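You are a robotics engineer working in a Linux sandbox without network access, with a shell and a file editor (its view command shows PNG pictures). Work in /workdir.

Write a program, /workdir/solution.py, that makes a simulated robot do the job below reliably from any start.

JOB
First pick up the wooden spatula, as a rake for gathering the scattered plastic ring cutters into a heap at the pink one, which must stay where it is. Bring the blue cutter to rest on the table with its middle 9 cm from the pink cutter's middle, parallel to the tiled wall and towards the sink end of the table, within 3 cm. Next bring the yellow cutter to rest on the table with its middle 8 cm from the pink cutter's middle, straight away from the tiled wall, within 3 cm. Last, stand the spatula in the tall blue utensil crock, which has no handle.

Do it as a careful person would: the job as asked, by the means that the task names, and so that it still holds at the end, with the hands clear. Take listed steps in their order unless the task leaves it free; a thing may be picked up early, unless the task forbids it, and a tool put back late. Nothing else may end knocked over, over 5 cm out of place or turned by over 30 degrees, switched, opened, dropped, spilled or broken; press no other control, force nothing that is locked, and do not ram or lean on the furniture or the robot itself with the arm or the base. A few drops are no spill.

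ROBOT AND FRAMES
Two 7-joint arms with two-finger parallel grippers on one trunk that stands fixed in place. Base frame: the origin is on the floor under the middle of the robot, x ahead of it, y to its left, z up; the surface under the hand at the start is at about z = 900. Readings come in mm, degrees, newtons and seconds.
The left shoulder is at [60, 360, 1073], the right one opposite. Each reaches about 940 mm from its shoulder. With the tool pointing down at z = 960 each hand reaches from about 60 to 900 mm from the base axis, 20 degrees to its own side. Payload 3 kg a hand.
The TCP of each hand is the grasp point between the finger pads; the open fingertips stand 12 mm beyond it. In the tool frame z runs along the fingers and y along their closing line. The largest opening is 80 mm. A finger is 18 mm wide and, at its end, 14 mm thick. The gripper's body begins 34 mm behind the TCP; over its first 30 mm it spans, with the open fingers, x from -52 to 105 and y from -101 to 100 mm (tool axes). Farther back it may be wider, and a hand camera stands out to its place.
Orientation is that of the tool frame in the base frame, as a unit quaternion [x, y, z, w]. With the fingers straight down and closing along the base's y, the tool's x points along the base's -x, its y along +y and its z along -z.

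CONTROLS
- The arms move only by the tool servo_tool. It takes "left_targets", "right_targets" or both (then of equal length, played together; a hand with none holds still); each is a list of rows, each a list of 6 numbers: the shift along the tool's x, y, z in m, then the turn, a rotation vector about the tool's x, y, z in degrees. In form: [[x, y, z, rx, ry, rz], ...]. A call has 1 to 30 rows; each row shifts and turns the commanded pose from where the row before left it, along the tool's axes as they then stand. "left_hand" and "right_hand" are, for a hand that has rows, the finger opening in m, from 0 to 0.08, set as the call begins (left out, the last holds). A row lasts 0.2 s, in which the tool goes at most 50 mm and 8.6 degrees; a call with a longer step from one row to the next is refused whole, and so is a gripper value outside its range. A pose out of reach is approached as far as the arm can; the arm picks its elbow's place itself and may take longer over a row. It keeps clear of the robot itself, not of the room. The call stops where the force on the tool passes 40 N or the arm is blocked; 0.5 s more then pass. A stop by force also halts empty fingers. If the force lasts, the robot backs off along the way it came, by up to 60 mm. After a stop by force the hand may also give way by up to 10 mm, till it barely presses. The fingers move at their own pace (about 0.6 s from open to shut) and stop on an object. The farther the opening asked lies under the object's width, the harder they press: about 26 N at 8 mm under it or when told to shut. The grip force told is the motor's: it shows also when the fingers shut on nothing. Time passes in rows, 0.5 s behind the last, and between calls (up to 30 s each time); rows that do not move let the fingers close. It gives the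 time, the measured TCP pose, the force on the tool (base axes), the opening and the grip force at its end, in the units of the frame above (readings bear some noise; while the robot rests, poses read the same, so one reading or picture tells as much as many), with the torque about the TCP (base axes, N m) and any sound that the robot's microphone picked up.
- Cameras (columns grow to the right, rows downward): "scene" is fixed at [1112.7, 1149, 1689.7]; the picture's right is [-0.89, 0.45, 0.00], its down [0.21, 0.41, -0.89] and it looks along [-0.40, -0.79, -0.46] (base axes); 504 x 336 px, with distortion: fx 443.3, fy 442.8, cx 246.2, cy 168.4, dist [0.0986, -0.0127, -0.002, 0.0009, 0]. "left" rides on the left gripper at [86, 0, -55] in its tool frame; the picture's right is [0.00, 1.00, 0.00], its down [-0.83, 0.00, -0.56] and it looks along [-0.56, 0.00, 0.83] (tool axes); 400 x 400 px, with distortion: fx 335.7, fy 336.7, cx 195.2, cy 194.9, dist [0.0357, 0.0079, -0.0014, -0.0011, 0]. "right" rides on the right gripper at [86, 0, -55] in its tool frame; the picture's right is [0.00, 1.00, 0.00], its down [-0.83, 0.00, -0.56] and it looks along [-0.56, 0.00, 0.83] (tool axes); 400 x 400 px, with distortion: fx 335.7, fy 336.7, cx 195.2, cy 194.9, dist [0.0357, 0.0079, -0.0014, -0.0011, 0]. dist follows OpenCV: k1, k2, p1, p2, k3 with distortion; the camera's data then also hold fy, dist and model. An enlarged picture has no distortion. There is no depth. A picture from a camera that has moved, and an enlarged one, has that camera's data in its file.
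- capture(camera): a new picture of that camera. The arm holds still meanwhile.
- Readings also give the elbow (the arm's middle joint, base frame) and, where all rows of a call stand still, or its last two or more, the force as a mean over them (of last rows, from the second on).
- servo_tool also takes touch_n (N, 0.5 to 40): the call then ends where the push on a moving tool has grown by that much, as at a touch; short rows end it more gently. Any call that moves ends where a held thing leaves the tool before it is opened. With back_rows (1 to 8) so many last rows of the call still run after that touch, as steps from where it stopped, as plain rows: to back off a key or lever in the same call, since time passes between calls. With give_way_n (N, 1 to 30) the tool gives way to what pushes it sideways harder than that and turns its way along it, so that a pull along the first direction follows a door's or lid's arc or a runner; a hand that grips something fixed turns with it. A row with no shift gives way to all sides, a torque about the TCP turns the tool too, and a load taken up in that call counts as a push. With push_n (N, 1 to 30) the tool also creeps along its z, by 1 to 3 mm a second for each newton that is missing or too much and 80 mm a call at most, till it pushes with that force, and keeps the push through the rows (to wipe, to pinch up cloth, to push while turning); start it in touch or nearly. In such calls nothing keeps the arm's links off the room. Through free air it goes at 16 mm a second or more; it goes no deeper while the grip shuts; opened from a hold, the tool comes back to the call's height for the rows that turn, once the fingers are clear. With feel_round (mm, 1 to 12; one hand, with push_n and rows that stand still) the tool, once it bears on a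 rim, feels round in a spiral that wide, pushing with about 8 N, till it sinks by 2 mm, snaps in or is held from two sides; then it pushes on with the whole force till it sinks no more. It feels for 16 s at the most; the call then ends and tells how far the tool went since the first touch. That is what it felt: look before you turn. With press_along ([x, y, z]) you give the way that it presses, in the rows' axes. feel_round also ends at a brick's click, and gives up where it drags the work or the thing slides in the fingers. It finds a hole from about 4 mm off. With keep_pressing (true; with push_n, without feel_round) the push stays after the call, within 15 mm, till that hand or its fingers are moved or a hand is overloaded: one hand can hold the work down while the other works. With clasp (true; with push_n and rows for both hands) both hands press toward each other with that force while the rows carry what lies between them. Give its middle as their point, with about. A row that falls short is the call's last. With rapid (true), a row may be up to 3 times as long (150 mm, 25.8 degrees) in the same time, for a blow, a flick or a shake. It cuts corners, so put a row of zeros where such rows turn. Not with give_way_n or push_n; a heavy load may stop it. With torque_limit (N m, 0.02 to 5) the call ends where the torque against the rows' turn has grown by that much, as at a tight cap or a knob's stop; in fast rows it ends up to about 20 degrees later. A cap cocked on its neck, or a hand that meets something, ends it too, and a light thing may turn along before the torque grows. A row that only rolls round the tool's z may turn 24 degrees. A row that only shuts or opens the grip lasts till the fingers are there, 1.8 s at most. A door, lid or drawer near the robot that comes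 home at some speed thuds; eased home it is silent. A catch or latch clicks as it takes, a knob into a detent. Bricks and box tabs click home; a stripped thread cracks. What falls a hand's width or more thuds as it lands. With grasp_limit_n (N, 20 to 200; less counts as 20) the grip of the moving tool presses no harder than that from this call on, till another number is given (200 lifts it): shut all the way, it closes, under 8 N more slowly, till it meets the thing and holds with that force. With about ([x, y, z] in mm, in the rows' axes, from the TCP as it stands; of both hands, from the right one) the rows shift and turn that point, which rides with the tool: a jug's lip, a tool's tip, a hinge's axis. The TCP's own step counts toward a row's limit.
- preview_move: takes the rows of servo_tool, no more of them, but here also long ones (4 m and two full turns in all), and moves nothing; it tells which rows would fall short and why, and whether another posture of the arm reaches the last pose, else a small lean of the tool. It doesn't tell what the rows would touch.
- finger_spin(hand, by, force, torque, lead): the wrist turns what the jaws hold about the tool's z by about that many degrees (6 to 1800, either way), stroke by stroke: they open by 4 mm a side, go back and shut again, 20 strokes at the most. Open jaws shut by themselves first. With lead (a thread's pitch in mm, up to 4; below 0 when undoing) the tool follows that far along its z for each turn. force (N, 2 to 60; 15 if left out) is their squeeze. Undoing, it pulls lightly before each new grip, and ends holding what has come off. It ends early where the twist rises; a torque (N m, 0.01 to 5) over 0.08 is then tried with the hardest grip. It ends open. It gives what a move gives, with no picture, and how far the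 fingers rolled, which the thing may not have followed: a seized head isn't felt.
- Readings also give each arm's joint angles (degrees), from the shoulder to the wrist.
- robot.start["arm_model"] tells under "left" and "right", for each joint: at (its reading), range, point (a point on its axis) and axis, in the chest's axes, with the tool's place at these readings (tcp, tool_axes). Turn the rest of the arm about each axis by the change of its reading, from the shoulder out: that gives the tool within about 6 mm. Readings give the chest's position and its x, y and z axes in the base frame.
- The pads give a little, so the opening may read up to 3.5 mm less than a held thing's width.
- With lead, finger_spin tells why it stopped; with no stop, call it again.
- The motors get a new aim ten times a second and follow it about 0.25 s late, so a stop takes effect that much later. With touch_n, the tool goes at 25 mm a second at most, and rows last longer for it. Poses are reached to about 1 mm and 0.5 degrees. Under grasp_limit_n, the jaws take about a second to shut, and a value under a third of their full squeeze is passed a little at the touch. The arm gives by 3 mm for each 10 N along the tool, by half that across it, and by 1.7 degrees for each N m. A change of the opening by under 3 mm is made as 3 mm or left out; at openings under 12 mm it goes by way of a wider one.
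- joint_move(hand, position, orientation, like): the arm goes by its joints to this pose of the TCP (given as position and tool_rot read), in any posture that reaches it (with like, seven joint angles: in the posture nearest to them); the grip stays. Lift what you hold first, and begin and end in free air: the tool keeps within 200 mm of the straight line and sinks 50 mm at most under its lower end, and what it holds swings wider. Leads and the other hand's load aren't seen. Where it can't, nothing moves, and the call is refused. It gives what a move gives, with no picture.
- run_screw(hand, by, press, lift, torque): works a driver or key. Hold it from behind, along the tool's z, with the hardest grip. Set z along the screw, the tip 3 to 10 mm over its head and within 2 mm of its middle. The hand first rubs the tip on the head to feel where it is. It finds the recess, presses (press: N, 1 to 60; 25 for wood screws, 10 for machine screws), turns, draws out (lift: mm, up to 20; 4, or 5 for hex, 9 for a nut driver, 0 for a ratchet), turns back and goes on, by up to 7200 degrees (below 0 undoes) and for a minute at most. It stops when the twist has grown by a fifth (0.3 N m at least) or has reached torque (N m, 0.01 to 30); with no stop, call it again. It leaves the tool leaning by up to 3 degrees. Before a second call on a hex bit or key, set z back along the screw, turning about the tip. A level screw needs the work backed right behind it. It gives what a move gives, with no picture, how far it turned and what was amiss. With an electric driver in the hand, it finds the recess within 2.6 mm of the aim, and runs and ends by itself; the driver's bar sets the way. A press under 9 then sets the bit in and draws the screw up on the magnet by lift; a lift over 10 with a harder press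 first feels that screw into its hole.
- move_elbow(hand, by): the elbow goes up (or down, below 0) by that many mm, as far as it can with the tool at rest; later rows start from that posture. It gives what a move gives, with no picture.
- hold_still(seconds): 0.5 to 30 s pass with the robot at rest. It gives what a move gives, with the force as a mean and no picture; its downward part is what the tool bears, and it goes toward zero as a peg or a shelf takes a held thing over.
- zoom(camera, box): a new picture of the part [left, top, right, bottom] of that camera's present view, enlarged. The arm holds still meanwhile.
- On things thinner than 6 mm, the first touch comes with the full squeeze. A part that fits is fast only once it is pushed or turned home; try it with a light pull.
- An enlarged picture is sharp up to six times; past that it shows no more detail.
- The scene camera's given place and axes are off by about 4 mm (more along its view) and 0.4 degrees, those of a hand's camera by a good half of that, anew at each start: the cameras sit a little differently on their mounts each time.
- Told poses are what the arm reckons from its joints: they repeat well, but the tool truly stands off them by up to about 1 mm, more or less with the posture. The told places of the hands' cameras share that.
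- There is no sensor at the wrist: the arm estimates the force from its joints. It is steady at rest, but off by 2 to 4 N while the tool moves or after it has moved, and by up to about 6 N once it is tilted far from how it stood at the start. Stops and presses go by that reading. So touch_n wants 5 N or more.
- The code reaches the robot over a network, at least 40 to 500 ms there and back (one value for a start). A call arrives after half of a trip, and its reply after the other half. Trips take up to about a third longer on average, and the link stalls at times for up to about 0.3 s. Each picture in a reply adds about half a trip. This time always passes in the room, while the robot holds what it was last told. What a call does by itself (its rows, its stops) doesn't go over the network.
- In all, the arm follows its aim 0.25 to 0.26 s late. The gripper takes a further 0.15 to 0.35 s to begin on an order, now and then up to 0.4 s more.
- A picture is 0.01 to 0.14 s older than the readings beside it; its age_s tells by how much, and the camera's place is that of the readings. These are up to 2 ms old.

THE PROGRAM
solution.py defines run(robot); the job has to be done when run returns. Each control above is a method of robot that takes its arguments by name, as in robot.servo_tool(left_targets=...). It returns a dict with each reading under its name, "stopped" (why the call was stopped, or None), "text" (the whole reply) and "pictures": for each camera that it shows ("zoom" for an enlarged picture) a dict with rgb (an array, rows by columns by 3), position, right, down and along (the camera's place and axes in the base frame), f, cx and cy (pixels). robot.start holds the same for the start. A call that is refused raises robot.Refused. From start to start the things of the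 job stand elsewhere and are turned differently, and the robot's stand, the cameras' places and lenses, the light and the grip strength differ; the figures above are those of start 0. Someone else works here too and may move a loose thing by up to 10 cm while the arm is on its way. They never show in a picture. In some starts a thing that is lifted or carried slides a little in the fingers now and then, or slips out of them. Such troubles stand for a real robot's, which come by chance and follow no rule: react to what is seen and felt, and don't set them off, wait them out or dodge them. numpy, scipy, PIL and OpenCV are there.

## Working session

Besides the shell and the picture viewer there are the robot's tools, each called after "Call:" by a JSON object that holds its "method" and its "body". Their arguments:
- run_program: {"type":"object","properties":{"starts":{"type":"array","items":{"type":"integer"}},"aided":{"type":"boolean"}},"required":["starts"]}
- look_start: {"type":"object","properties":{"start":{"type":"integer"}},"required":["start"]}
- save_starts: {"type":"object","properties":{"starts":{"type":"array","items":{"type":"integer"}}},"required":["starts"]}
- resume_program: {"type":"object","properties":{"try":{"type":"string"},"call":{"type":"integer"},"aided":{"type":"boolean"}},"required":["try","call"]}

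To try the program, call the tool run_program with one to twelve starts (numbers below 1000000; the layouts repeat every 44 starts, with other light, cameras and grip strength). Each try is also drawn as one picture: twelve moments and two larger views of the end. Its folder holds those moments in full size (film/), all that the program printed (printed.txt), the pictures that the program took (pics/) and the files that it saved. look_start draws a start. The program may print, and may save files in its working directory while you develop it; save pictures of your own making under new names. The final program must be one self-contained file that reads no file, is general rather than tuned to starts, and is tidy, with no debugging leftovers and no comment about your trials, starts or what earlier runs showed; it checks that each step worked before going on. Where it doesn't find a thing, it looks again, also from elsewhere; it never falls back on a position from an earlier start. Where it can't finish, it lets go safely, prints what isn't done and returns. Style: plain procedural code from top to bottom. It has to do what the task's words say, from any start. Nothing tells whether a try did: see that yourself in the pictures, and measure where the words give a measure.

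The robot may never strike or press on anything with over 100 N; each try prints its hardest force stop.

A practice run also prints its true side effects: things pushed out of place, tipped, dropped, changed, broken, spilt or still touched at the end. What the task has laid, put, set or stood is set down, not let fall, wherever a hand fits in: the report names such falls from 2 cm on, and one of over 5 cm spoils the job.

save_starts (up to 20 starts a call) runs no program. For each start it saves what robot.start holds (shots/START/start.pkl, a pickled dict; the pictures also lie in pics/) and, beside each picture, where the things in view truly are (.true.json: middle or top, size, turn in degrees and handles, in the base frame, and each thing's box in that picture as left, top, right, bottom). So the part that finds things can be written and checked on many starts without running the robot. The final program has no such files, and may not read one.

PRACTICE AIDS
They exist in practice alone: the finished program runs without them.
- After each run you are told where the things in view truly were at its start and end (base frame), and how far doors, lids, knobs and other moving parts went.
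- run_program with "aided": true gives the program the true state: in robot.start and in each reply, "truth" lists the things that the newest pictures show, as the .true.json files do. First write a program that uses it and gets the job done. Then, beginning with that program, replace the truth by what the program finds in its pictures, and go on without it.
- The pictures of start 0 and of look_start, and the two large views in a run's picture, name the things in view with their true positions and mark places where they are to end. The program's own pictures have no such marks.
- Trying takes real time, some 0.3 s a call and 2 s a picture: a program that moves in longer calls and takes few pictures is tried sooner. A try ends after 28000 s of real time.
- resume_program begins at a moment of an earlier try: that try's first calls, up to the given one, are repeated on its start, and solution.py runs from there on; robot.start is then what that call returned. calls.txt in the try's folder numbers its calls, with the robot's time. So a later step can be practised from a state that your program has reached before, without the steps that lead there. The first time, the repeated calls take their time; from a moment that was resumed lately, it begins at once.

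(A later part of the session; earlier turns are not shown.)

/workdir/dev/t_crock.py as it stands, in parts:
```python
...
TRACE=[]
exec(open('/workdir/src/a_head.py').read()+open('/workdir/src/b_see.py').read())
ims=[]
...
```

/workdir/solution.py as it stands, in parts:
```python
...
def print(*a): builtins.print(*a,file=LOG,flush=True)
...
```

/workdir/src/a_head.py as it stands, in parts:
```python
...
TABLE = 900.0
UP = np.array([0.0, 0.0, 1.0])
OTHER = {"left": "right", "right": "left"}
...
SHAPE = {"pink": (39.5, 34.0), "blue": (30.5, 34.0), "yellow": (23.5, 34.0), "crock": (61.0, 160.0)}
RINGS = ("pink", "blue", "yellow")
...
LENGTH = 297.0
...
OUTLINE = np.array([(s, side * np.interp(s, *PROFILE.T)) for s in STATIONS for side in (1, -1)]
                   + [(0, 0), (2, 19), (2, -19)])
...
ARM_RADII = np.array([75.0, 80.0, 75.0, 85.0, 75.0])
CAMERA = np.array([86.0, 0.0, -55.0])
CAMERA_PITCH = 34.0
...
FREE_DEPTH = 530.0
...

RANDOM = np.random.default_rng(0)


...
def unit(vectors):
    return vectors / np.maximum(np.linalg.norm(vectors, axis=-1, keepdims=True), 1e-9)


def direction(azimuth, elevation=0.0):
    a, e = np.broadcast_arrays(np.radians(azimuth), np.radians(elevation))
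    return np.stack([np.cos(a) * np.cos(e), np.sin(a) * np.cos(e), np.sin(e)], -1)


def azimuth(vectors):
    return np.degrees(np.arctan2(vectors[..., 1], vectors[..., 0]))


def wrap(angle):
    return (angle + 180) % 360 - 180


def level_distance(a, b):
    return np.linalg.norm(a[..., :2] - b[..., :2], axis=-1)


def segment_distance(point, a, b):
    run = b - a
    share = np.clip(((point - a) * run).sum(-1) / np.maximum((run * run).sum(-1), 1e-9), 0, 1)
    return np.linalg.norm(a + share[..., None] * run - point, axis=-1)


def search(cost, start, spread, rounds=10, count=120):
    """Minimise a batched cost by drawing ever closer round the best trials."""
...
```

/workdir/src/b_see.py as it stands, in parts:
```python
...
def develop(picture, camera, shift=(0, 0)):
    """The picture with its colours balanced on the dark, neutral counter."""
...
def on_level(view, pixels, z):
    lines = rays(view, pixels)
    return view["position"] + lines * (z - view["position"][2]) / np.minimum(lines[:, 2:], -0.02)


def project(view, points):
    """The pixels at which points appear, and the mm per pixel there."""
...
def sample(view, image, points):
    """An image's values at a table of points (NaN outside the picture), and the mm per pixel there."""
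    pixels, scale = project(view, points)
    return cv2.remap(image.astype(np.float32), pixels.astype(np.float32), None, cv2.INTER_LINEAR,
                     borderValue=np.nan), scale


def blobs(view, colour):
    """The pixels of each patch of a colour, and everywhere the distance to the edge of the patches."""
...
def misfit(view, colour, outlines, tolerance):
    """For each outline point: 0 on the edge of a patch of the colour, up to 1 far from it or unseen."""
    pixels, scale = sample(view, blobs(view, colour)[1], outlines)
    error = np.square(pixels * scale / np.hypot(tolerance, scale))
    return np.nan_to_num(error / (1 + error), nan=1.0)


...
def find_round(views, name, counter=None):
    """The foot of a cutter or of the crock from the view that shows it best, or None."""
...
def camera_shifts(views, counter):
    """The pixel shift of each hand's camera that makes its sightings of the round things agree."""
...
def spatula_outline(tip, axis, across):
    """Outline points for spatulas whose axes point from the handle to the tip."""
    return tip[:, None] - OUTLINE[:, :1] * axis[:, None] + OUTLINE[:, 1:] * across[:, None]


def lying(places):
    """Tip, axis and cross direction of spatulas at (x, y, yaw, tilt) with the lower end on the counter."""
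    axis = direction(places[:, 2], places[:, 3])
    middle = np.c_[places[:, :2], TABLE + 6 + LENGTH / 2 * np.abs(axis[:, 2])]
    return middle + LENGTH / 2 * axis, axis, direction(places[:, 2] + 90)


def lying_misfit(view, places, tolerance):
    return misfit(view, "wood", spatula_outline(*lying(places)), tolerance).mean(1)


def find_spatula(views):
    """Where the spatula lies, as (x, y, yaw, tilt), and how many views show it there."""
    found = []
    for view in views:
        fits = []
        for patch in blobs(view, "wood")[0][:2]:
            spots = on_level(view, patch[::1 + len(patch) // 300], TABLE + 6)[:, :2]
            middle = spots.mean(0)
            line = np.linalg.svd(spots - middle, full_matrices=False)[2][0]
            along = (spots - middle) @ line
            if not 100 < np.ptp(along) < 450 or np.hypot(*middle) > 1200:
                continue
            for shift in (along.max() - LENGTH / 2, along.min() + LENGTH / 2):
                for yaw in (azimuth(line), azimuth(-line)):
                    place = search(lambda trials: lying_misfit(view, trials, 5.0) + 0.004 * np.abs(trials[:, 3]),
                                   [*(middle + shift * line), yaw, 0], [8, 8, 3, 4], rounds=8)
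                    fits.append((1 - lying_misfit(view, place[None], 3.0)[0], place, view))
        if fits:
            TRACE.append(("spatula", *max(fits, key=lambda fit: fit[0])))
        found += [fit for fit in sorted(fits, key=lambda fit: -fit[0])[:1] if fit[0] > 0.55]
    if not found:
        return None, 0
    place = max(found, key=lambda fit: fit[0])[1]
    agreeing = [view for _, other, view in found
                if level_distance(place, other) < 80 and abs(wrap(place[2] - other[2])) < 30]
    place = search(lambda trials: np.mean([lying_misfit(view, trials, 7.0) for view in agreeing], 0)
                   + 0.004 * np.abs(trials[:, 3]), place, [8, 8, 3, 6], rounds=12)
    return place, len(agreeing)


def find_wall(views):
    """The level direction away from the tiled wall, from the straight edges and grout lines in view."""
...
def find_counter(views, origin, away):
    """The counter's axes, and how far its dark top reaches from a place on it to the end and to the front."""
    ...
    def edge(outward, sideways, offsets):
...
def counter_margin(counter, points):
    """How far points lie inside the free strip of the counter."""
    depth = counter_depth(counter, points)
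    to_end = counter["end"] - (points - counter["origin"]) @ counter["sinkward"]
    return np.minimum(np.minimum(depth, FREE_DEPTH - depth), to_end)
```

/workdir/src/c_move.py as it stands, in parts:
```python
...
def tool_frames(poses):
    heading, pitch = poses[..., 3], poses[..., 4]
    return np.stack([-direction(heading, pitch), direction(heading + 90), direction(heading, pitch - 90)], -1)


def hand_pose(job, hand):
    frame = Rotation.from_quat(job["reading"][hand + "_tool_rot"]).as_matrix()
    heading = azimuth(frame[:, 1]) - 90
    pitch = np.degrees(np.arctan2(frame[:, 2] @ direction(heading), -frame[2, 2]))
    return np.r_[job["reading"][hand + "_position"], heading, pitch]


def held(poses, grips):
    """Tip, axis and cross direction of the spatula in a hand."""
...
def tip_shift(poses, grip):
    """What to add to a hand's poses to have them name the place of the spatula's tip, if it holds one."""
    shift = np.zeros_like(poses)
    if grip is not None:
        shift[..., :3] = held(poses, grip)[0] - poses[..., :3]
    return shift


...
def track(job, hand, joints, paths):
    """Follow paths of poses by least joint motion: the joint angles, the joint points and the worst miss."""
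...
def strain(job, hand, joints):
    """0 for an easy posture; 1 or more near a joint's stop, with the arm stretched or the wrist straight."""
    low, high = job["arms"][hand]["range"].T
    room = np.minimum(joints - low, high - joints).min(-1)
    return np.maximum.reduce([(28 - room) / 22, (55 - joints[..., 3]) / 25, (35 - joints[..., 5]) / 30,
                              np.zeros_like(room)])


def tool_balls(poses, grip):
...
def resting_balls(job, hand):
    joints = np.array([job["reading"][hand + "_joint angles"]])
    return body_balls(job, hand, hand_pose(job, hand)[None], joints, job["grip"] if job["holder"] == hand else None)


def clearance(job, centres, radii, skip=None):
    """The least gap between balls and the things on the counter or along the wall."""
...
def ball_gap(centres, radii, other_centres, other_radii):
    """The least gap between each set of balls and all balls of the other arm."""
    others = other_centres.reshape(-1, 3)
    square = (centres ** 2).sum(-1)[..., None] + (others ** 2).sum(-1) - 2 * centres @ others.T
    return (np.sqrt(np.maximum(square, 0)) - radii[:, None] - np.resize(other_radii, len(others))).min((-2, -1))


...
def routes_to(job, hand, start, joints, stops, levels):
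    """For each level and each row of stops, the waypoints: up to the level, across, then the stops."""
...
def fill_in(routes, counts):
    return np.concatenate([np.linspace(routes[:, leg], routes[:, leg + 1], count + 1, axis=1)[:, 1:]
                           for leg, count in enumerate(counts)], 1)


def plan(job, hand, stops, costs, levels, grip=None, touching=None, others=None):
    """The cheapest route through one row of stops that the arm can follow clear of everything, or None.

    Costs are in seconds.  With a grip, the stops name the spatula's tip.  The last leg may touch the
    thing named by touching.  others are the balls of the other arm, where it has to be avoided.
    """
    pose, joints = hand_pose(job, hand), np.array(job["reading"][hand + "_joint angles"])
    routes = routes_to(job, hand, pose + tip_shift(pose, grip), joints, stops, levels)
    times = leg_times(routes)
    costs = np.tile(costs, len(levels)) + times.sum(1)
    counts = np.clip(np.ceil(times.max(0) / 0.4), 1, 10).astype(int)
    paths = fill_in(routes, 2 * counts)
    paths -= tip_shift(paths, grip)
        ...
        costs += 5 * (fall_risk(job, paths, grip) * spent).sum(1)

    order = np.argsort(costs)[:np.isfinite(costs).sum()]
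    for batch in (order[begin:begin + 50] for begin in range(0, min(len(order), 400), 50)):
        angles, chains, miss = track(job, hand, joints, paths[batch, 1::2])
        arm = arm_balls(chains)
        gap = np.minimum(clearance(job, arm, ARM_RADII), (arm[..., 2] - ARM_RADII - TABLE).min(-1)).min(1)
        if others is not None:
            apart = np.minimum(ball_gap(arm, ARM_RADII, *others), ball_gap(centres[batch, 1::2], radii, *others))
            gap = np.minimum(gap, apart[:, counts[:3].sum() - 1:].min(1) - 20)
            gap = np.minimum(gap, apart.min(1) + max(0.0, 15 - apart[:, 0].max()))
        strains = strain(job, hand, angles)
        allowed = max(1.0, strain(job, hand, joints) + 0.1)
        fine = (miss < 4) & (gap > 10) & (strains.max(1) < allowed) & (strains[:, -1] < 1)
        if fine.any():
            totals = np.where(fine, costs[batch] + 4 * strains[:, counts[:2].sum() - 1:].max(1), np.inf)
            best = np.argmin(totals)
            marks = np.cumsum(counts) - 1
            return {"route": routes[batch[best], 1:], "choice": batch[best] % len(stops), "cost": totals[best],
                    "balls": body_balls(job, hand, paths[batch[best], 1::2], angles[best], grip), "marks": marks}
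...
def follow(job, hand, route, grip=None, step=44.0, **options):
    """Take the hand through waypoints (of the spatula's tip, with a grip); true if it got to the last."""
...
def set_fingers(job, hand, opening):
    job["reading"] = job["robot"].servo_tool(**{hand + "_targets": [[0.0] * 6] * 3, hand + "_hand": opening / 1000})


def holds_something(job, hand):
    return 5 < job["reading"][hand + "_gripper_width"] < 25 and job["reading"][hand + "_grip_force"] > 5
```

```bash
cd /workdir; cat >> src/b_see.py <<'EOF'

def find_grip(view, pose, grip):
    """How the spatula now sits in the fingers of a hand that the view shows, or None."""
    def cost(trials, tolerance):
        return misfit(view, "wood", spatula_outline(*held(pose, trials)), tolerance).mean(1)

    reach, slant = np.meshgrid(np.arange(90, 296, 8.0), grip[1] + np.arange(-36, 37, 2.0))
    trials = np.c_[reach.ravel(), slant.ravel(), np.full(reach.size, grip[2])]
    best = trials[np.argmin(cost(trials, 8.0))]
    best = search(lambda trials: cost(trials, 4.0) + 0.002 * np.abs(trials[:, 2] - grip[2]), best, [6, 2, 8], 7, 80)
    errors = misfit(view, "wood", spatula_outline(*held(pose, best[None])), 4.0)[0]
    TRACE.append(("grip", best, 1 - errors[OUTLINE[:, 0] < 80].mean(), 1 - errors.mean()))
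    return best if errors[OUTLINE[:, 0] < 80].mean() < 0.42 else None


def wood_in_crock(view, crock):
    """Whether the view shows a handle that comes out of the crock's mouth."""
    pixels = np.vstack([np.zeros((1, 2)), *blobs(view, "wood")[0]])
    radius, height = SHAPE["crock"]
    in_mouth = level_distance(on_level(view, pixels, TABLE + height), crock) < radius - 8
    return in_mouth.sum() * project(view, crock + height * UP)[1] ** 2 > 80

EOF
cat > src/d_look.py <<'EOF'

# ---------------------------------------------------------------- looking

def capture(job, camera):
    picture = job["robot"].capture(camera=camera)["pictures"][camera]
    return develop(picture, camera, job["shifts"].get(camera, (0, 0)))


def nearer_hand(job, point):
    return min(OTHER, key=lambda hand: level_distance(job["arms"][hand]["point"][1], point))


def camera_places(poses):
    return poses[..., :3] + tool_frames(poses) @ CAMERA


def aim_camera(job, hand, points, busy=None, blade=None, avoid=()):
    """Bring a free hand to where its camera sees the points, unless it does already; true if it moved.

    busy is the planned move of the other arm, blade the spatula as it is to be seen, and avoid lists
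    camera places that were tried before.
    """
    points = np.array(points, float)
    heading, dip, distance = (part.ravel() for part in np.meshgrid(np.arange(0, 360, 20.0), (30, 43, 56, 69),
                                                                   (400, 510, 640, 800)))
    poses = np.c_[np.zeros((len(dip), 3)), heading, 94 - CAMERA_PITCH - dip]
    poses[:, :3] = ((points.min(0) + points.max(0)) / 2 - distance[:, None] * direction(heading, -dip)
                    - camera_places(poses))
    poses = poses[(poses[:, 0] > 220) & (np.abs(poses[:, 1]) < 720) & (np.abs(poses[:, 2] - TABLE - 410) < 170)]
    poses = np.vstack([hand_pose(job, hand), poses])

    cameras, heading, pitch = camera_places(poses)[:, None], poses[:, 3:4], poses[:, 4:] + CAMERA_PITCH
    sight = unit(points - cameras)
    ahead = np.maximum((sight * direction(heading, pitch - 90)).sum(-1), 0.01)
    side, low = ((sight * axis).sum(-1) / ahead for axis in (direction(heading + 90), direction(heading, pitch)))
    framed = (np.abs(side) < 0.47) & (low > -0.47) & ((low < 0.2) | (low < 0.42) & (np.abs(side) < 0.2))

    centres, radii = resting_balls(job, OTHER[hand]) if busy is None else busy["balls"]
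    screens = centres if busy is None else centres[busy["marks"][2:]]
    screen_radii = np.tile(radii + 8, len(screens))
    screens = screens.reshape(-1, 3)
    crock = job["things"].get("crock")
    if crock is not None and level_distance(points, crock).min() > SHAPE["crock"][0]:
        screens, screen_radii = np.vstack([screens, crock + 50 * UP, crock + 120 * UP]), np.r_[screen_radii, 80, 80]
    gaps = segment_distance(screens, cameras[:, :, None], (points - 30 * sight)[:, :, None]) - screen_radii
    costs = 8.0 * (~framed).sum(1) + 5.0 * (gaps.min(-1) < 0).sum(1)
    costs += np.linalg.norm(points - cameras, axis=-1).mean(1) / 120 + 6 * np.maximum(0.65 + sight[..., 2].mean(1), 0)
    if blade is not None:
        tip, axis, across = blade
        line = unit(tip - cameras[:, 0])
        costs += 20 * np.maximum(0.45 - np.abs(line @ across), 0)
        costs += 20 * np.maximum(0.3 - np.abs(line @ np.cross(axis, across)), 0)
    for place in avoid:
        alike = (unit(points.mean(0) - cameras[:, 0]) @ unit(points.mean(0) - place))
        costs += 12 * np.clip((alike - 0.6) / 0.4, 0, 1)
    costs[0] -= 2.5

    there = resting_balls(job, OTHER[hand])
    move = plan(job, hand, poses[:, None], costs, [0, TABLE + 480], others=(centres, radii), passing=there)
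    if move is None or move["choice"] == 0:
        return False
    follow(job, hand, move["route"])
    return True


def note_things(job, views):
    """Take over the places of the round things that the views show, and tell which these are."""
    seen = {name: find_round(views, name, job["counter"]) for name in SHAPE}
    seen = {name: foot for name, foot in seen.items() if foot is not None}
    job["things"].update(seen)
    return set(seen)


def search_spots(job, last_seen, hint):
    """Where to look for a thing: where it was, where the fixed camera shows it, then along the counter."""
    counter = job["counter"]
    for spot in (last_seen, last_seen, hint):
        if spot is not None:
            yield np.r_[spot[:2], TABLE]
    for back in range(120, 1200, 260):
        yield (counter["origin"] + (counter["end"] - back) * counter["sinkward"]
               + (counter["front"] - FREE_DEPTH / 2) * counter["away"])


def free_hand(job, spot):
    return nearer_hand(job, spot) if job["holder"] is None else OTHER[job["holder"]]


def look_for(job, name):
    """Look for a round thing until it is seen."""
    tried = []
    for spot in search_spots(job, job["things"].get(name), find_round([capture(job, "scene")], name)):
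        hand = free_hand(job, spot)
        aim_camera(job, hand, [spot, spot + SHAPE[name][1] * UP], avoid=tried[-1:])
        view = capture(job, hand)
        if name in note_things(job, [view]):
            return
        tried.append(view["position"])
    raise GiveUp(f"the {name} {'cutter' if name in RINGS else 'for the spatula'} is not to be seen")


def look_for_spatula(job):
    """Where the spatula lies, from two sides if it can be seen so; None if it stands in the crock."""
    for spot in search_spots(job, job["spatula"], find_spatula([capture(job, "scene")])[0]):
        views, points, hand = [], spot + 130 * direction(np.arange(0, 360, 90)), nearer_hand(job, spot)
        for _ in range(3):
            aim_camera(job, hand, points, avoid=[view["position"] for view in views])
            views.append(capture(job, hand))
            seen = note_things(job, views[-1:])
            place, count = find_spatula(views)
            if place is None:
                if "crock" in seen and wood_in_crock(views[-1], job["things"]["crock"]):
                    return None
                break
            job["spatula"] = place
            if count > 1:
                return place
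            tip, axis, _ = lying(place[None])
            points = np.vstack([tip, tip - LENGTH * axis])
        if place is not None:
            return place
    raise GiveUp("the spatula is not to be seen on the counter")


def survey(job):
    """Find the wall, the counter's edges, the cutters and the crock, and correct the hands' cameras."""
    pictures = job["reading"]["pictures"]
    views = [develop(pictures[hand], hand) for hand in OTHER]
    scene = develop(pictures["scene"], "scene")
    for count, (ahead, aside, heading, pitch) in enumerate(SURVEY):
        for hand, side in (("left", 1), ("right", -1)):
            follow(job, hand, np.array([[ahead, side * aside, TABLE + 500, side * heading, pitch]]))
            views.append(capture(job, hand))
        pink = find_round(views, "pink") if count else None
        if pink is not None:
            job["counter"] = find_counter(views, pink, find_wall(views + [scene]))
        if job["counter"] is not None:
            break
    else:
        raise GiveUp("the pink cutter or the counter's edges are not to be seen")
    for name in set(SHAPE) - note_things(job, views):
        look_for(job, name)

    for hand in OTHER:
        tried = []
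        for _ in range(3):
            aim_camera(job, hand, [job["things"]["pink"]], avoid=tried)
            views.append(capture(job, hand))
            tried.append(views[-1]["position"])
        park(job, hand)
    job["shifts"] = camera_shifts(views, job["counter"])
    for view in views:
        view["lens"][:2, 2] += job["shifts"][view["camera"]]
    note_things(job, views)
    job["survey"], job["spatula"] = views, find_spatula(views)[0]


def park(job, hand):
    side = np.sign(job["arms"][hand]["point"][1][1])
    stops = np.array([[[ahead, side * aside, TABLE + 450, 0, 0]] for ahead in (350, 450) for aside in (400, 500)], float)
    there = resting_balls(job, OTHER[hand])
    move = plan(job, hand, stops, np.zeros(len(stops)), [0, TABLE + 400], others=there, passing=there)
    return move is not None and follow(job, hand, move["route"])


def watch(job, names):
    """Measure the grip and the named things through the free hand's camera; false if the spatula is gone."""
    hand, tried, missing = job["holder"], [], set(names) | {"grip"}
    for _ in range(5):
        view = capture(job, OTHER[hand])
        missing -= note_things(job, [view])
        grip = find_grip(view, hand_pose(job, hand), job["grip"])
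        if grip is not None:
            job["grip"] = grip
            missing.discard("grip")
        if not missing:
            return True
        job["reading"] = job["robot"].hold_still(seconds=0.5)
        if not holds_something(job, hand):
            return False
        blade = held(hand_pose(job, hand), job["grip"])
        points = [blade[0] - 35 * blade[1]] * 2 if "grip" in missing else []
        points += [job["things"][name] + SHAPE[name][1] / 2 * UP for name in missing - {"grip"}]
        tried.append(view["position"])
        aim_camera(job, OTHER[hand], points, blade=blade if "grip" in missing else None, avoid=tried[1:] or tried)
    for name in missing - {"grip"}:
        look_for(job, name)
    if "grip" in missing:
        raise GiveUp("the spatula is not to be seen in the hand")
    return True

EOF
cat > src/e_job.py <<'EOF'

# ---------------------------------------------------------------- picking up and laying down

def grasp_poses(places, grips):
    """Hand poses that take lying spatulas with the given grips."""
    tip, axis, _ = lying(places)
    ahead = grips[:, 1] > 0
    heading = places[:, 2] + np.where(ahead, 180, 0)
    pitch = np.where(ahead, grips[:, 1] - 90 - places[:, 3], grips[:, 1] + 90 + places[:, 3])
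    return np.c_[tip - grips[:, :1] * axis - 4 * direction(heading, pitch - 90), heading, pitch]


def raised(poses, heights):
    return poses[..., None, :] + np.outer(heights, (0, 0, 1, 0, 0))


def pick_up(job, place):
    """Take the spatula by its handle, slanted and near the end if there is room for that."""
    grips = np.array([(reach, slant, 0) for reach in (243, 225, 205, 170, 135, 105)
                      for slant in (50, 60, 75, 90, -90)], float)
    poses = grasp_poses(np.tile(place, (len(grips), 1)), grips)
    grips, poses = grips[np.abs(poses[:, 4]) < 42], poses[np.abs(poses[:, 4]) < 42]
    costs = (BEST_GRIP[0] - grips[:, 0]) / 8 + np.abs(grips[:, 1] - BEST_GRIP[1]).clip(0, 50) / 3
    for hand in (job["taker"], OTHER[job["taker"]]):
        move = plan(job, hand, raised(poses, (110, 45, 0)), costs, [0, TABLE + 260])
        if move is not None:
            break
    else:
        raise GiveUp("neither hand can get at the spatula")

    tip, axis, _ = lying(place[None])
    job["grip"] = grips[move["choice"]]
    blade = [part[0] for part in held(move["route"][-1:] + (0, 0, 70, 0, 0), job["grip"])]
    make_way(job, OTHER[hand], [tip[0], tip[0] - 80 * axis[0], blade[0]], move, blade)
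    set_fingers(job, hand, 48)
    if not follow(job, hand, move["route"][:-1]):
        return
    views = [capture(job, camera) for camera in OTHER]
    now = search(lambda trials: np.mean([lying_misfit(view, trials, 6.0) for view in views], 0), place, [8, 8, 2, 0.1])
    match = max(1 - lying_misfit(view, now[None], 4.0)[0] for view in views)
    TRACE.append(("hover", now - place, match))
    if match < 0.3 or level_distance(now, place) > 10 or abs(now[2] - place[2]) > 4:
        follow(job, hand, move["route"][2:3] + (0, 0, 100, 0, 0))
        return

    grasp = move["route"][-1]
    follow(job, hand, grasp[None], step=5.0, touch_n=TOUCH)
    if hand_pose(job, hand)[2] < grasp[2] + 12:
        follow(job, hand, raised(hand_pose(job, hand), [0.8]))
        set_fingers(job, hand, 0)
    follow(job, hand, raised(hand_pose(job, hand), [75]), step=20.0)
    if holds_something(job, hand):
        job["holder"] = hand
    else:
        set_fingers(job, hand, 80)


def make_way(job, hand, points, move, blade):
    """Bring the free hand out of the way of a planned move, to where it can watch it; true if it moved."""
    moved = aim_camera(job, hand, points, move, blade)
    if ball_gap(*resting_balls(job, hand), *move["balls"]) < 10:
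        if not park(job, hand):
            raise GiveUp("the arms are in each other's way")
        return True
    return moved


def bare(job, points):
    """Which points some picture of the survey has shown as bare, dark counter."""
    seen = np.zeros(points.shape[:-1], bool)
    for view in job["survey"]:
        dark = (view["hsv"][..., 2] < 0.45) & (view["hsv"][..., 1] < 0.35)
        dark[len(dark) * 2 // 3:] = False
        seen |= sample(view, dark, points)[0] > 0.5
    return seen


def lay_down(job, taker):
    """Lay the spatula on a free spot from which the taker can pick it up well; true if there is one."""
    hand, grip, counter = job["holder"], job["grip"], job["counter"]
    back, depth, yaw = (part.reshape(-1, 1) for part in np.meshgrid(np.arange(130, 800, 65), np.arange(110, 450, 65),
                                                                    np.arange(0, 360, 30)))
    middles = (counter["origin"] + (counter["end"] - back) * counter["sinkward"]
               + (counter["front"] - depth) * counter["away"])
    places = np.c_[middles[:, :2], yaw, 0 * yaw]
    outlines = spatula_outline(*lying(places))
    margins = counter_margin(counter, outlines).min(1)
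    retake = grasp_poses(places, np.tile(BEST_GRIP, (len(places), 1)))
    free = ((margins > 25) & (bare(job, outlines).mean(1) > 0.9) & (clearance(job, outlines, 0) > 25)
            & (clearance(job, *tool_balls(retake, None)) > 15))
    places, retake = places[free], retake[free]
    if not len(places):
        return False

    pose, joints = hand_pose(job, taker), np.array(job["reading"][taker + "_joint angles"])
    angles, _, miss = track(job, taker, joints, fill_in(routes_to(job, taker, pose, joints, retake[:, None], [0])[:, 1:3], [8]))
    costs = np.where(miss < 4, 12 * strain(job, taker, angles[:, -1]), 30) - np.minimum(margins[free], 100) / 40
    poses = grasp_poses(places, np.tile(grip, (len(places), 1)))
    poses[:, 4] = poses[:, 4].clip(-41, 41)
    stops = raised(poses, (60, 30, 0))
    move = plan(job, hand, stops + tip_shift(stops, grip), costs, CARRY, grip)
    if move is None:
        return False
    make_way(job, OTHER[hand], [np.r_[places[move["choice"], :2], TABLE]], move, None)
    job["taker"] = taker
    if follow(job, hand, move["route"][:-1], grip):
        follow(job, hand, move["route"][-1:], grip, step=5.0, touch_n=TOUCH)
        if hand_pose(job, hand)[2] < poses[move["choice"], 2] + 20:
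            set_fingers(job, hand, 48)
            job["holder"], job["spatula"] = None, places[move["choice"]]
            follow(job, hand, raised(hand_pose(job, hand), [220]))
            set_fingers(job, hand, 80)
    return True


# ---------------------------------------------------------------- raking

def goals(job):
    counter, pink = job["counter"], job["things"]["pink"]
    return {"pink": job["pink_home"], "blue": pink + 91 * counter["sinkward"], "yellow": pink + 82 * counter["away"]}


def next_ring(job):
    """The first cutter that is not yet where it belongs; one that was there once is given more leeway."""
    for ring, goal in goals(job).items():
        if level_distance(job["things"][ring], goal) > (LEEWAY if ring in job["placed"] else CLOSE_ENOUGH):
            job["placed"].discard(ring)
            return ring
        job["placed"].add(ring)
    return None


def push_costs(job, ring, starts, ends):
    """What straight pushes of a cutter cost, in mm; endless where it or the blade behind it has no room."""
    radius = SHAPE[ring][0]
    heading = unit(ends - starts)
    behind, side = starts - (radius + STANDOFF) * heading, 28 * np.cross(UP, heading)
    costs = np.linalg.norm(ends - starts, axis=-1) + 110
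    for name, foot in job["things"].items():
        if name != ring:
            touching = radius + SHAPE[name][0]
            gap = segment_distance(foot, starts, ends) - touching
            end_gap = np.minimum(level_distance(starts, foot), level_distance(ends, foot)) - touching
            costs += np.where(gap < np.minimum(10, end_gap - 1), np.inf, 6 * np.maximum(np.minimum(35, end_gap) - gap, 0))
            costs += np.where(segment_distance(foot, behind - side, behind + side) < SHAPE[name][0] + 9, np.inf, 0)
    return costs


def ring_ways(job, ring, goal):
    """The best few places to push a cutter to next, on its way round the others, and what each costs extra."""
    here = job["things"][ring]
    spots = np.vstack([(centre + np.multiply.outer(distances, direction(np.arange(0, 360, 15)))).reshape(-1, 3)
                       for centre, distances in ((goal, (45, 90, 140, 200)), (here, (50, 100)))])
    roomy = (counter_margin(job["counter"], spots) > min(50, counter_margin(job["counter"], here)))
    spots = np.vstack([goal, spots[roomy & (clearance(job, spots[:, None] + 17 * UP, SHAPE[ring][0], ring) > 25)]])
    costs = push_costs(job, ring, spots[:, None], spots)
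    to_go = np.r_[0, np.full(len(spots) - 1, np.inf)]
    for _ in range(4):
        to_go = np.minimum(to_go, (costs + to_go).min(1))
    totals = push_costs(job, ring, here, spots) + to_go
    totals[1:] += np.where(level_distance(spots[1:], here) < 30, np.inf, 0)
    ways = []
    for index in np.argsort(totals):
        if totals[index] < totals.min() + 150 and all(abs(wrap(azimuth(spots[index] - here) - azimuth(way - here))) > 11
                                                      for way, _ in ways):
            ways.append((spots[index], totals[index] - totals.min()))
    return ways[:7]


def plan_push(job, ring, goal):
    """One stroke of the blade: with its tip or a face leading, or sweeping with a side edge."""
    here, radius, slant = job["things"][ring], SHAPE[ring][0], job["grip"][1]
    stops, costs = [], []
    for way, extra in ring_ways(job, ring, goal):
        length, ahead = level_distance(way, here), unit(way - here)
        if level_distance(way, goal) < 1 and length > 55:
            length -= 25
        length /= np.ceil(length / STROKE)
        bearing = azimuth(ahead)
        holds = [(bearing + turn, sign * trail, -(radius + 2 + 27 * np.tan(np.radians(max(-trail, 0)))) * ahead,
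                  max(-trail, 0) / 10)
                 for turn, sign in ((0, 1), (180, -1)) for trail in (-28, -18, 0, 18, 33, 48, 62)]
        holds += [(bearing + turn, lean, np.sign(lean) * 22 * direction(bearing + turn) - (radius + 28) * ahead, 1.5)
                  for turn in (90, -90) for lean in (-60, 60)]
        for heading, lean, contact, awkward in holds:
            if -45 < lean + slant < 85 and abs(lean + slant) < 85:
                start = here + contact - STANDOFF * ahead
                tips = start + HOVER * UP, start + SKIM * UP, here + contact + length * ahead + SKIM * UP
                stops.append([np.r_[tip, heading, lean + slant] for tip in tips])
                costs.append(extra / 25 + awkward)
    return plan(job, job["holder"], np.array(stops), np.array(costs), CARRY, job["grip"], ring) if stops else None


def tip_pose(job):
    pose = hand_pose(job, job["holder"])
    return pose + tip_shift(pose, job["grip"])


def near_pose(job, waypoint, distance, turn):
    """Whether the spatula is only a short, small move from a waypoint."""
    pose = tip_pose(job)
    return level_distance(pose, waypoint) < distance and np.abs(wrap(pose[3:] - waypoint[3:])).max() < turn


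def rake(job, ring, goal):
    """Bring the blade behind a cutter or, once it has been seen there, push; false if there is no way."""
    hand, grip = job["holder"], job["grip"]
    move = plan_push(job, ring, goal)
    if move is None:
        return False
    hover, start, end = move["route"][2:]
    ahead = unit(end[:3] - start[:3])
    blade = held(start - tip_shift(start, grip), grip)
    travel = end[:3] - start[:3]
    points = [spot + share * travel for spot in (blade[0] - 40 * blade[1], job["things"][ring] + 25 * UP) for share in (0, 1)]
    moved = make_way(job, OTHER[hand], points + [job["things"]["pink"] + 25 * UP], move, blade)
    if not holds_something(job, hand):
        return True
    if not near_pose(job, start, 40, 25):
        follow(job, hand, move["route"][:3], grip)
        return True
    if moved:
        return True

    sliding = np.linspace(tip_pose(job), start, 5)
    sliding[:, 3] = start[3] + np.linspace(wrap(tip_pose(job)[3] - start[3]), 0, 5)
    if sliding[0, 2] > TABLE + 22 or clearance(job, *tool_balls(sliding - tip_shift(sliding, grip), grip))[1:].min() < 2:
        if not follow(job, hand, np.array([np.r_[tip_pose(job)[:2], hover[2], sliding[0, 3:]], hover]), grip):
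            return True
        if not follow(job, hand, start[None], grip, step=5.0, touch_n=TOUCH):
            if not holds_something(job, hand):
                return True
            start[2] = end[2] = tip_pose(job)[2] + 4
            if start[2] > TABLE + 24:
                follow(job, hand, hover[None] + (0, 0, 20, 0, 0), grip)
                return True
    job["disturbed"] = True
    follow(job, hand, np.array([start, end, end - np.r_[14 * ahead, 0, 0]]), grip, step=14.0)
    return True


# ---------------------------------------------------------------- the crock

def stand_in_crock(job):
    """Bring the blade over the crock or, once it has been seen there, set it down inside; false if there is no way."""
    hand, grip, crock = job["holder"], job["grip"], job["things"]["crock"]
    height = SHAPE["crock"][1]
    heading, lean = (part.ravel() for part in np.meshgrid(np.arange(0, 360, 15.0), (-20, -13, -5, 5, 13, 20)))
    angles = np.c_[heading, lean + grip[1]]
    foot = crock + height / 2 * np.tan(np.radians(lean))[:, None] * direction(heading) + 2 * UP
    stops = np.stack([np.c_[np.tile(crock + (height + 30) * UP, (len(lean), 1)), angles], np.c_[foot, angles]], 1)
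    room = clearance(job, *tool_balls(stops[:, 1] - tip_shift(stops[:, 1], grip), None))
    costs = np.where((room > 10) & (np.abs(angles[:, 1]) < 85), np.abs(lean * np.sign(grip[1]) + 13) / 12, np.inf)
    move = plan(job, hand, stops, costs, [0, TABLE + height + 45], grip, "crock")
    if move is None:
        return False
    hover, bottom = move["route"][2:]
    blade = held(hover - tip_shift(hover, grip), grip)
    moved = make_way(job, OTHER[hand], [blade[0] - 40 * blade[1]] * 2 + [crock + 30 * UP, crock + height * UP], move, blade)
    if not holds_something(job, hand):
        return True
    if not near_pose(job, hover, 30, 20) or tip_pose(job)[2] < TABLE + height + 10:
        job["at_crock"] = follow(job, hand, move["route"][:3], grip)
        return True
    if moved or not job["at_crock"]:
        job["at_crock"] = True
        return True

    if follow(job, hand, hover[None], grip):
        follow(job, hand, bottom[None], grip, step=5.0, touch_n=TOUCH)
    if not holds_something(job, hand):
        return True
    if tip_pose(job)[2] > TABLE + 35:
        follow(job, hand, hover[None], grip, step=20.0)
        return True
    follow(job, hand, raised(hand_pose(job, hand), [1.5]))
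    set_fingers(job, hand, 55)
    job["holder"], job["spatula"] = None, crock
    pose = hand_pose(job, hand)
    clear = pose - np.r_[100 * tool_frames(pose)[:, 2], 0, 0]
    follow(job, hand, np.array([clear]), step=12.0)
    follow(job, hand, raised(clear, [100]))
    set_fingers(job, hand, 80)
    return True


# ---------------------------------------------------------------- the job

def recover(job):
    """The spatula has left the fingers: note about where it fell, and take the hand up and away."""
    hand = job["holder"]
    tip, axis, _ = held(hand_pose(job, hand), job["grip"])
    job["spatula"] = tip - 130 * unit(axis * (1, 1, 0))
    job["holder"], job["at_crock"], job["disturbed"] = None, False, True
    set_fingers(job, hand, 80)
    pose = hand_pose(job, hand)
    follow(job, hand, raised(pose, [max(TABLE + 330 - pose[2], 30)]))
    for ring in RINGS:
        look_for(job, ring)


def work(job):
    """Look, do the next small thing that is needed, and look again, until the spatula stands in the crock."""
    survey(job)
    job["taker"], job["pink_home"] = nearer_hand(job, job["things"]["crock"]), job["things"]["pink"]
    for _ in range(MOST_STEPS):
        if job["holder"] is None:
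            place = look_for_spatula(job)
            if place is None:
                return
            pick_up(job, place)
            continue
        ring = next_ring(job)
        needed = ["crock"] if job["at_crock"] else [ring] if ring else RINGS
        if not holds_something(job, job["holder"]) or not watch(job, needed):
            recover(job)
            continue
        if next_ring(job) != ring:
            job["at_crock"] = False
            if next_ring(job) is not None:
                continue
            ring = None
        hand, grip = job["holder"], job["grip"]
        if abs(grip[2]) < 30 and (rake(job, ring, goals(job)[ring]) if ring else stand_in_crock(job)):
            continue
        taker = nearer_hand(job, job["things"][ring or "crock"])
        if not lay_down(job, taker):
            raise GiveUp("there is no way on with this grip, and no room to lay the spatula down")
    raise GiveUp("too many steps were needed")


def let_go(job):
    """Put down the spatula if a hand still has it."""
    hand = job["holder"]
    if hand is not None and holds_something(job, hand):
        lay_down(job, hand)


def run(robot):
    arms = {hand: {key: np.array(value, float) for key, value in robot.start["arm_model"][hand].items()}
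            for hand in OTHER}
    for arm in arms.values():
        arm["axis"] = unit(arm["axis"])
    job = {"robot": robot, "reading": robot.start, "arms": arms, "shifts": {}, "counter": None, "things": {},
           "holder": None, "grip": None, "spatula": None, "placed": {"pink"}, "at_crock": False, "disturbed": False}
    try:
        work(job)
        for ring in RINGS:
            look_for(job, ring)
        print("The spatula stands in the crock.")
        for ring, goal in goals(job).items():
            print(f"The {ring} cutter is {level_distance(job['things'][ring], goal):.0f} mm from its place.")
    except (GiveUp, robot.Refused) as trouble:
        let_go(job)
        print(f"Not finished: {trouble}.")
EOF
python3 - <<'EOF'
a=open('/workdir/src/a_head.py').read()
a=a.replace('''RANDOM = np.random.default_rng(0)
''','''# Where the left hand goes for a first look round (x, y, heading, pitch); the right hand mirrors it.
SURVEY = ((400, 280, 20, 30), (350, 260, 0, -20), (330, 300, -40, -5), (330, 380, 40, -25), (500, 240, 0, -35))

BEST_GRIP = np.array([243.0, 50.0, 0.0])
TOUCH = 7.0
SKIM, HOVER = 7.0, 52.0
CARRY = (0, TABLE + 75, TABLE + 205)
STANDOFF, STROKE = 18.0, 110.0
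CLOSE_ENOUGH, LEEWAY = 10.0, 18.0
MOST_STEPS = 120

RANDOM = np.random.default_rng(0)


class GiveUp(Exception):
    """The job cannot go on."""
''')
open('/workdir/src/a_head.py','w').write(a)
c=open('/workdir/src/c_move.py').read()
c=c.replace("grip=None, touching=None, others=None):","grip=None, touching=None, others=None, passing=None):")
c=c.replace('''thing named by touching.  others are the balls of the other arm, where it has to be avoided.''','''thing named by touching.  The route keeps off the balls in passing and ends clear of those in others.''')
old=c[c.index("            apart = np.minimum(ball_gap(arm"):c.index("        strains = strain(job")]
c=c.replace(old,'''            body, sizes = np.concatenate([arm, centres[batch, 1::2]], 2), np.r_[ARM_RADII, radii]
            apart = ball_gap(body, sizes, *passing)
            gap = np.minimum.reduce([gap, ball_gap(body[:, -1], sizes, *others) - 20,
                                     apart.min(1) + max(0.0, 15 - apart[:, 0].max())])
''')
open('/workdir/src/c_move.py','w').write(c)
EOF
cat > src/z_debug.py <<'EOF'

# ---- debugging harness
import builtins, time, traceback, pickle
np.set_printoptions(precision=0, suppress=True, linewidth=220)
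LOG = open('log.txt', 'w'); JOB = {}; TRUTH = {}
def log(*a):
    j = JOB.get('j'); builtins.print(f"{j['reading']['clock']:6.1f}" if j else '', *a, file=LOG, flush=True)
def _wrap(name, show):
    f = globals()[name]
    def g(*a, **k):
        if a and isinstance(a[0], dict) and 'robot' in a[0]: JOB['j'] = a[0]
        t = time.process_time(); show(None, a, k, None)
        r = f(*a, **k); show(time.process_time() - t, a, k, r); return r
    globals()[name] = g
def _enter(name, text=lambda a: ''):
    _wrap(name, lambda t, a, k, r: log('==', name, text(a)) if t is None else None)
def _after(name, text):
    _wrap(name, lambda t, a, k, r: None if t is None else log('  ', name, f'{t:.2f}s', text(a, k, r)))
for n in ('survey', 'recover', 'look_for_spatula', 'stand_in_crock', 'let_go'): _enter(n)
_enter('look_for', lambda a: a[1]); _enter('lay_down', lambda a: a[1]); _enter('pick_up', lambda a: a[1]); _enter('park', lambda a: a[1])
_enter('rake', lambda a: f"{a[1]} at {a[0]['things'][a[1]][:2]} off {level_distance(a[0]['things'][a[1]], a[2]):.0f} pink {a[0]['things']['pink'][:2]}")
def _fol(a, k, r):
    j, h = a[0], a[1]; R = j['reading']
    return f"{h} {'ok' if r else 'FAIL'} to {np.array(a[2])[-1]} at {hand_pose(j, h)} q {np.array(R[h + '_joint angles'])} F {np.array(R[h + '_contact_force'])} w {R[h + '_gripper_width']} {'touch' if 'touch_n' in k else ''} {(R['stopped'] or '')[:70]} {R.get('heard') or ''}"
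_after('follow', _fol)
_after('plan', lambda a, k, r: f"{a[1]} n={len(a[2])} " + ('NONE' if r is None else f"#{r['choice']} cost {r['cost']:.1f} lvl {r['route'][1, 2]:.0f} end {r['route'][-1]}"))
_after('camera_shifts', lambda a, k, r: {h: np.round(v, 1).tolist() for h, v in r.items()})
_after('find_counter', lambda a, k, r: r and f"away {azimuth(r['away']):.1f} end {r['end']} front {r['front']} origin {r['origin']}")
_after('find_spatula', lambda a, k, r: f"{len(a[0])} views {r}")
_after('wood_in_crock', lambda a, k, r: r)
_after('note_things', lambda a, k, r: ' '.join(f"{n}{a[0]['things'][n][:2]}" for n in sorted(r)))
def _grip(a, k, r):
    t = [x for x in TRACE if x[0] == 'grip'][-1]; s = f"{'ok' if r is not None else 'NONE'} {t[1]} blade {t[2]:.2f} all {t[3]:.2f}"
    T = TRUTH.get('wooden spatula')
    if T and r is not None:
        tip, axis, _ = held(a[1], r); s += f" centre err {tip - axis * LENGTH / 2 - T['centre']}"
    return s
_after('find_grip', _grip)
class _Trace(list):
    def append(s, x):
        if x[0] in ('hover', 'wall', 'edge'): log('   trace', *x)
        if x[0] == 'grip': s[:] = [x]
TRACE = _Trace()
class _Robot:
    def __init__(s, r): s.r = r; s.start = r.start; s.Refused = r.Refused; s.n = 0
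    def __getattr__(s, name):
        def call(**k):
            s.n += 1; r = getattr(s.r, name)(**k)
            if name == 'capture':
                log('   capture', k['camera'], 'call', s.n); TRUTH.clear(); TRUTH.update({t['name']: t for t in r.get('truth') or []})
            return r
        return call
_run = run
def run(robot):
    try: _run(_Robot(robot))
    except Exception: log(traceback.format_exc()); builtins.print(traceback.format_exc()[-600:])
    builtins.print('clock', JOB['j']['reading']['clock'])
EOF
cat > dev/build.py <<'EOF'
import sys,glob
final=len(sys.argv)>1
s=''.join(open(f).read() for f in sorted(glob.glob('/workdir/src/[a-y]_*.py')))
if final:
    s=s.replace('''        if fits:
            TRACE.append(("spatula", *max(fits, key=lambda fit: fit[0])))
''','')
    s=''.join(l for l in s.splitlines(True) if 'TRACE' not in l)
else: s+=open('/workdir/src/z_debug.py').read()
compile(s,'solution.py','exec'); open('/workdir/solution.py','w').write(s); print(len(s.splitlines()),'lines')
EOF
python3 dev/build.py
```

```text
1211 lines
```

Call:
{"method": "run_program", "body": {"starts": [1], "aided": true}}

```text
start 1: the program ran to its end; ended at 324 s after 210 calls; force stops 0; side effects: none; picture: runs/011_start1/film.png
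truly, at the start (base frame, mm): wooden spatula middle [621.0, 214.0, 906.0], turned 49.0 degrees; round dough cutter middle [404.0, -101.0, 917.0], turned -126.0 degrees; table right end top [834.0, -353.0, 900.0], turned -135.0 degrees; small dough cutter middle [492.0, -283.0, 917.0], turned -159.0 degrees; table front strip top [986.0, 428.0, 900.0], turned -135.0 degrees; utensil crock middle [910.0, 263.0, 980.0], turned 170.0 degrees
truly, at the end (base frame, mm): wooden spatula middle [865.0, 251.0, 1051.0], turned 16.0 degrees; round dough cutter middle [612.0, -167.0, 917.0], turned -117.0 degrees; table right end top [834.0, -353.0, 900.0], turned -135.0 degrees; small dough cutter middle [623.0, -41.0, 917.0], turned -154.0 degrees; table front strip top [986.0, 428.0, 900.0], turned -135.0 degrees; utensil crock middle [910.0, 263.0, 980.0], turned 170.0 degrees; large dough cutter middle [674.0, -101.0, 917.0], turned -135.0 degrees; dough scrap middle [1066.0, 214.0, 904.0]; mug middle [796.0, -421.0, 947.0], turned 165.0 degrees; dough round middle [1075.0, 179.0, 905.0]
truly, parts that move: pan cupboard door turns from 0 (shut) to 108 (open) degrees: 0 at the start, 0 to 0 on the way, 0 at the end
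The spatula stands in the crock.
The pink cutter is 3 mm from its place.
The blue cutter is 3 mm from its place.
The yellow cutter is 8 mm from its place.
clock 323.2
```

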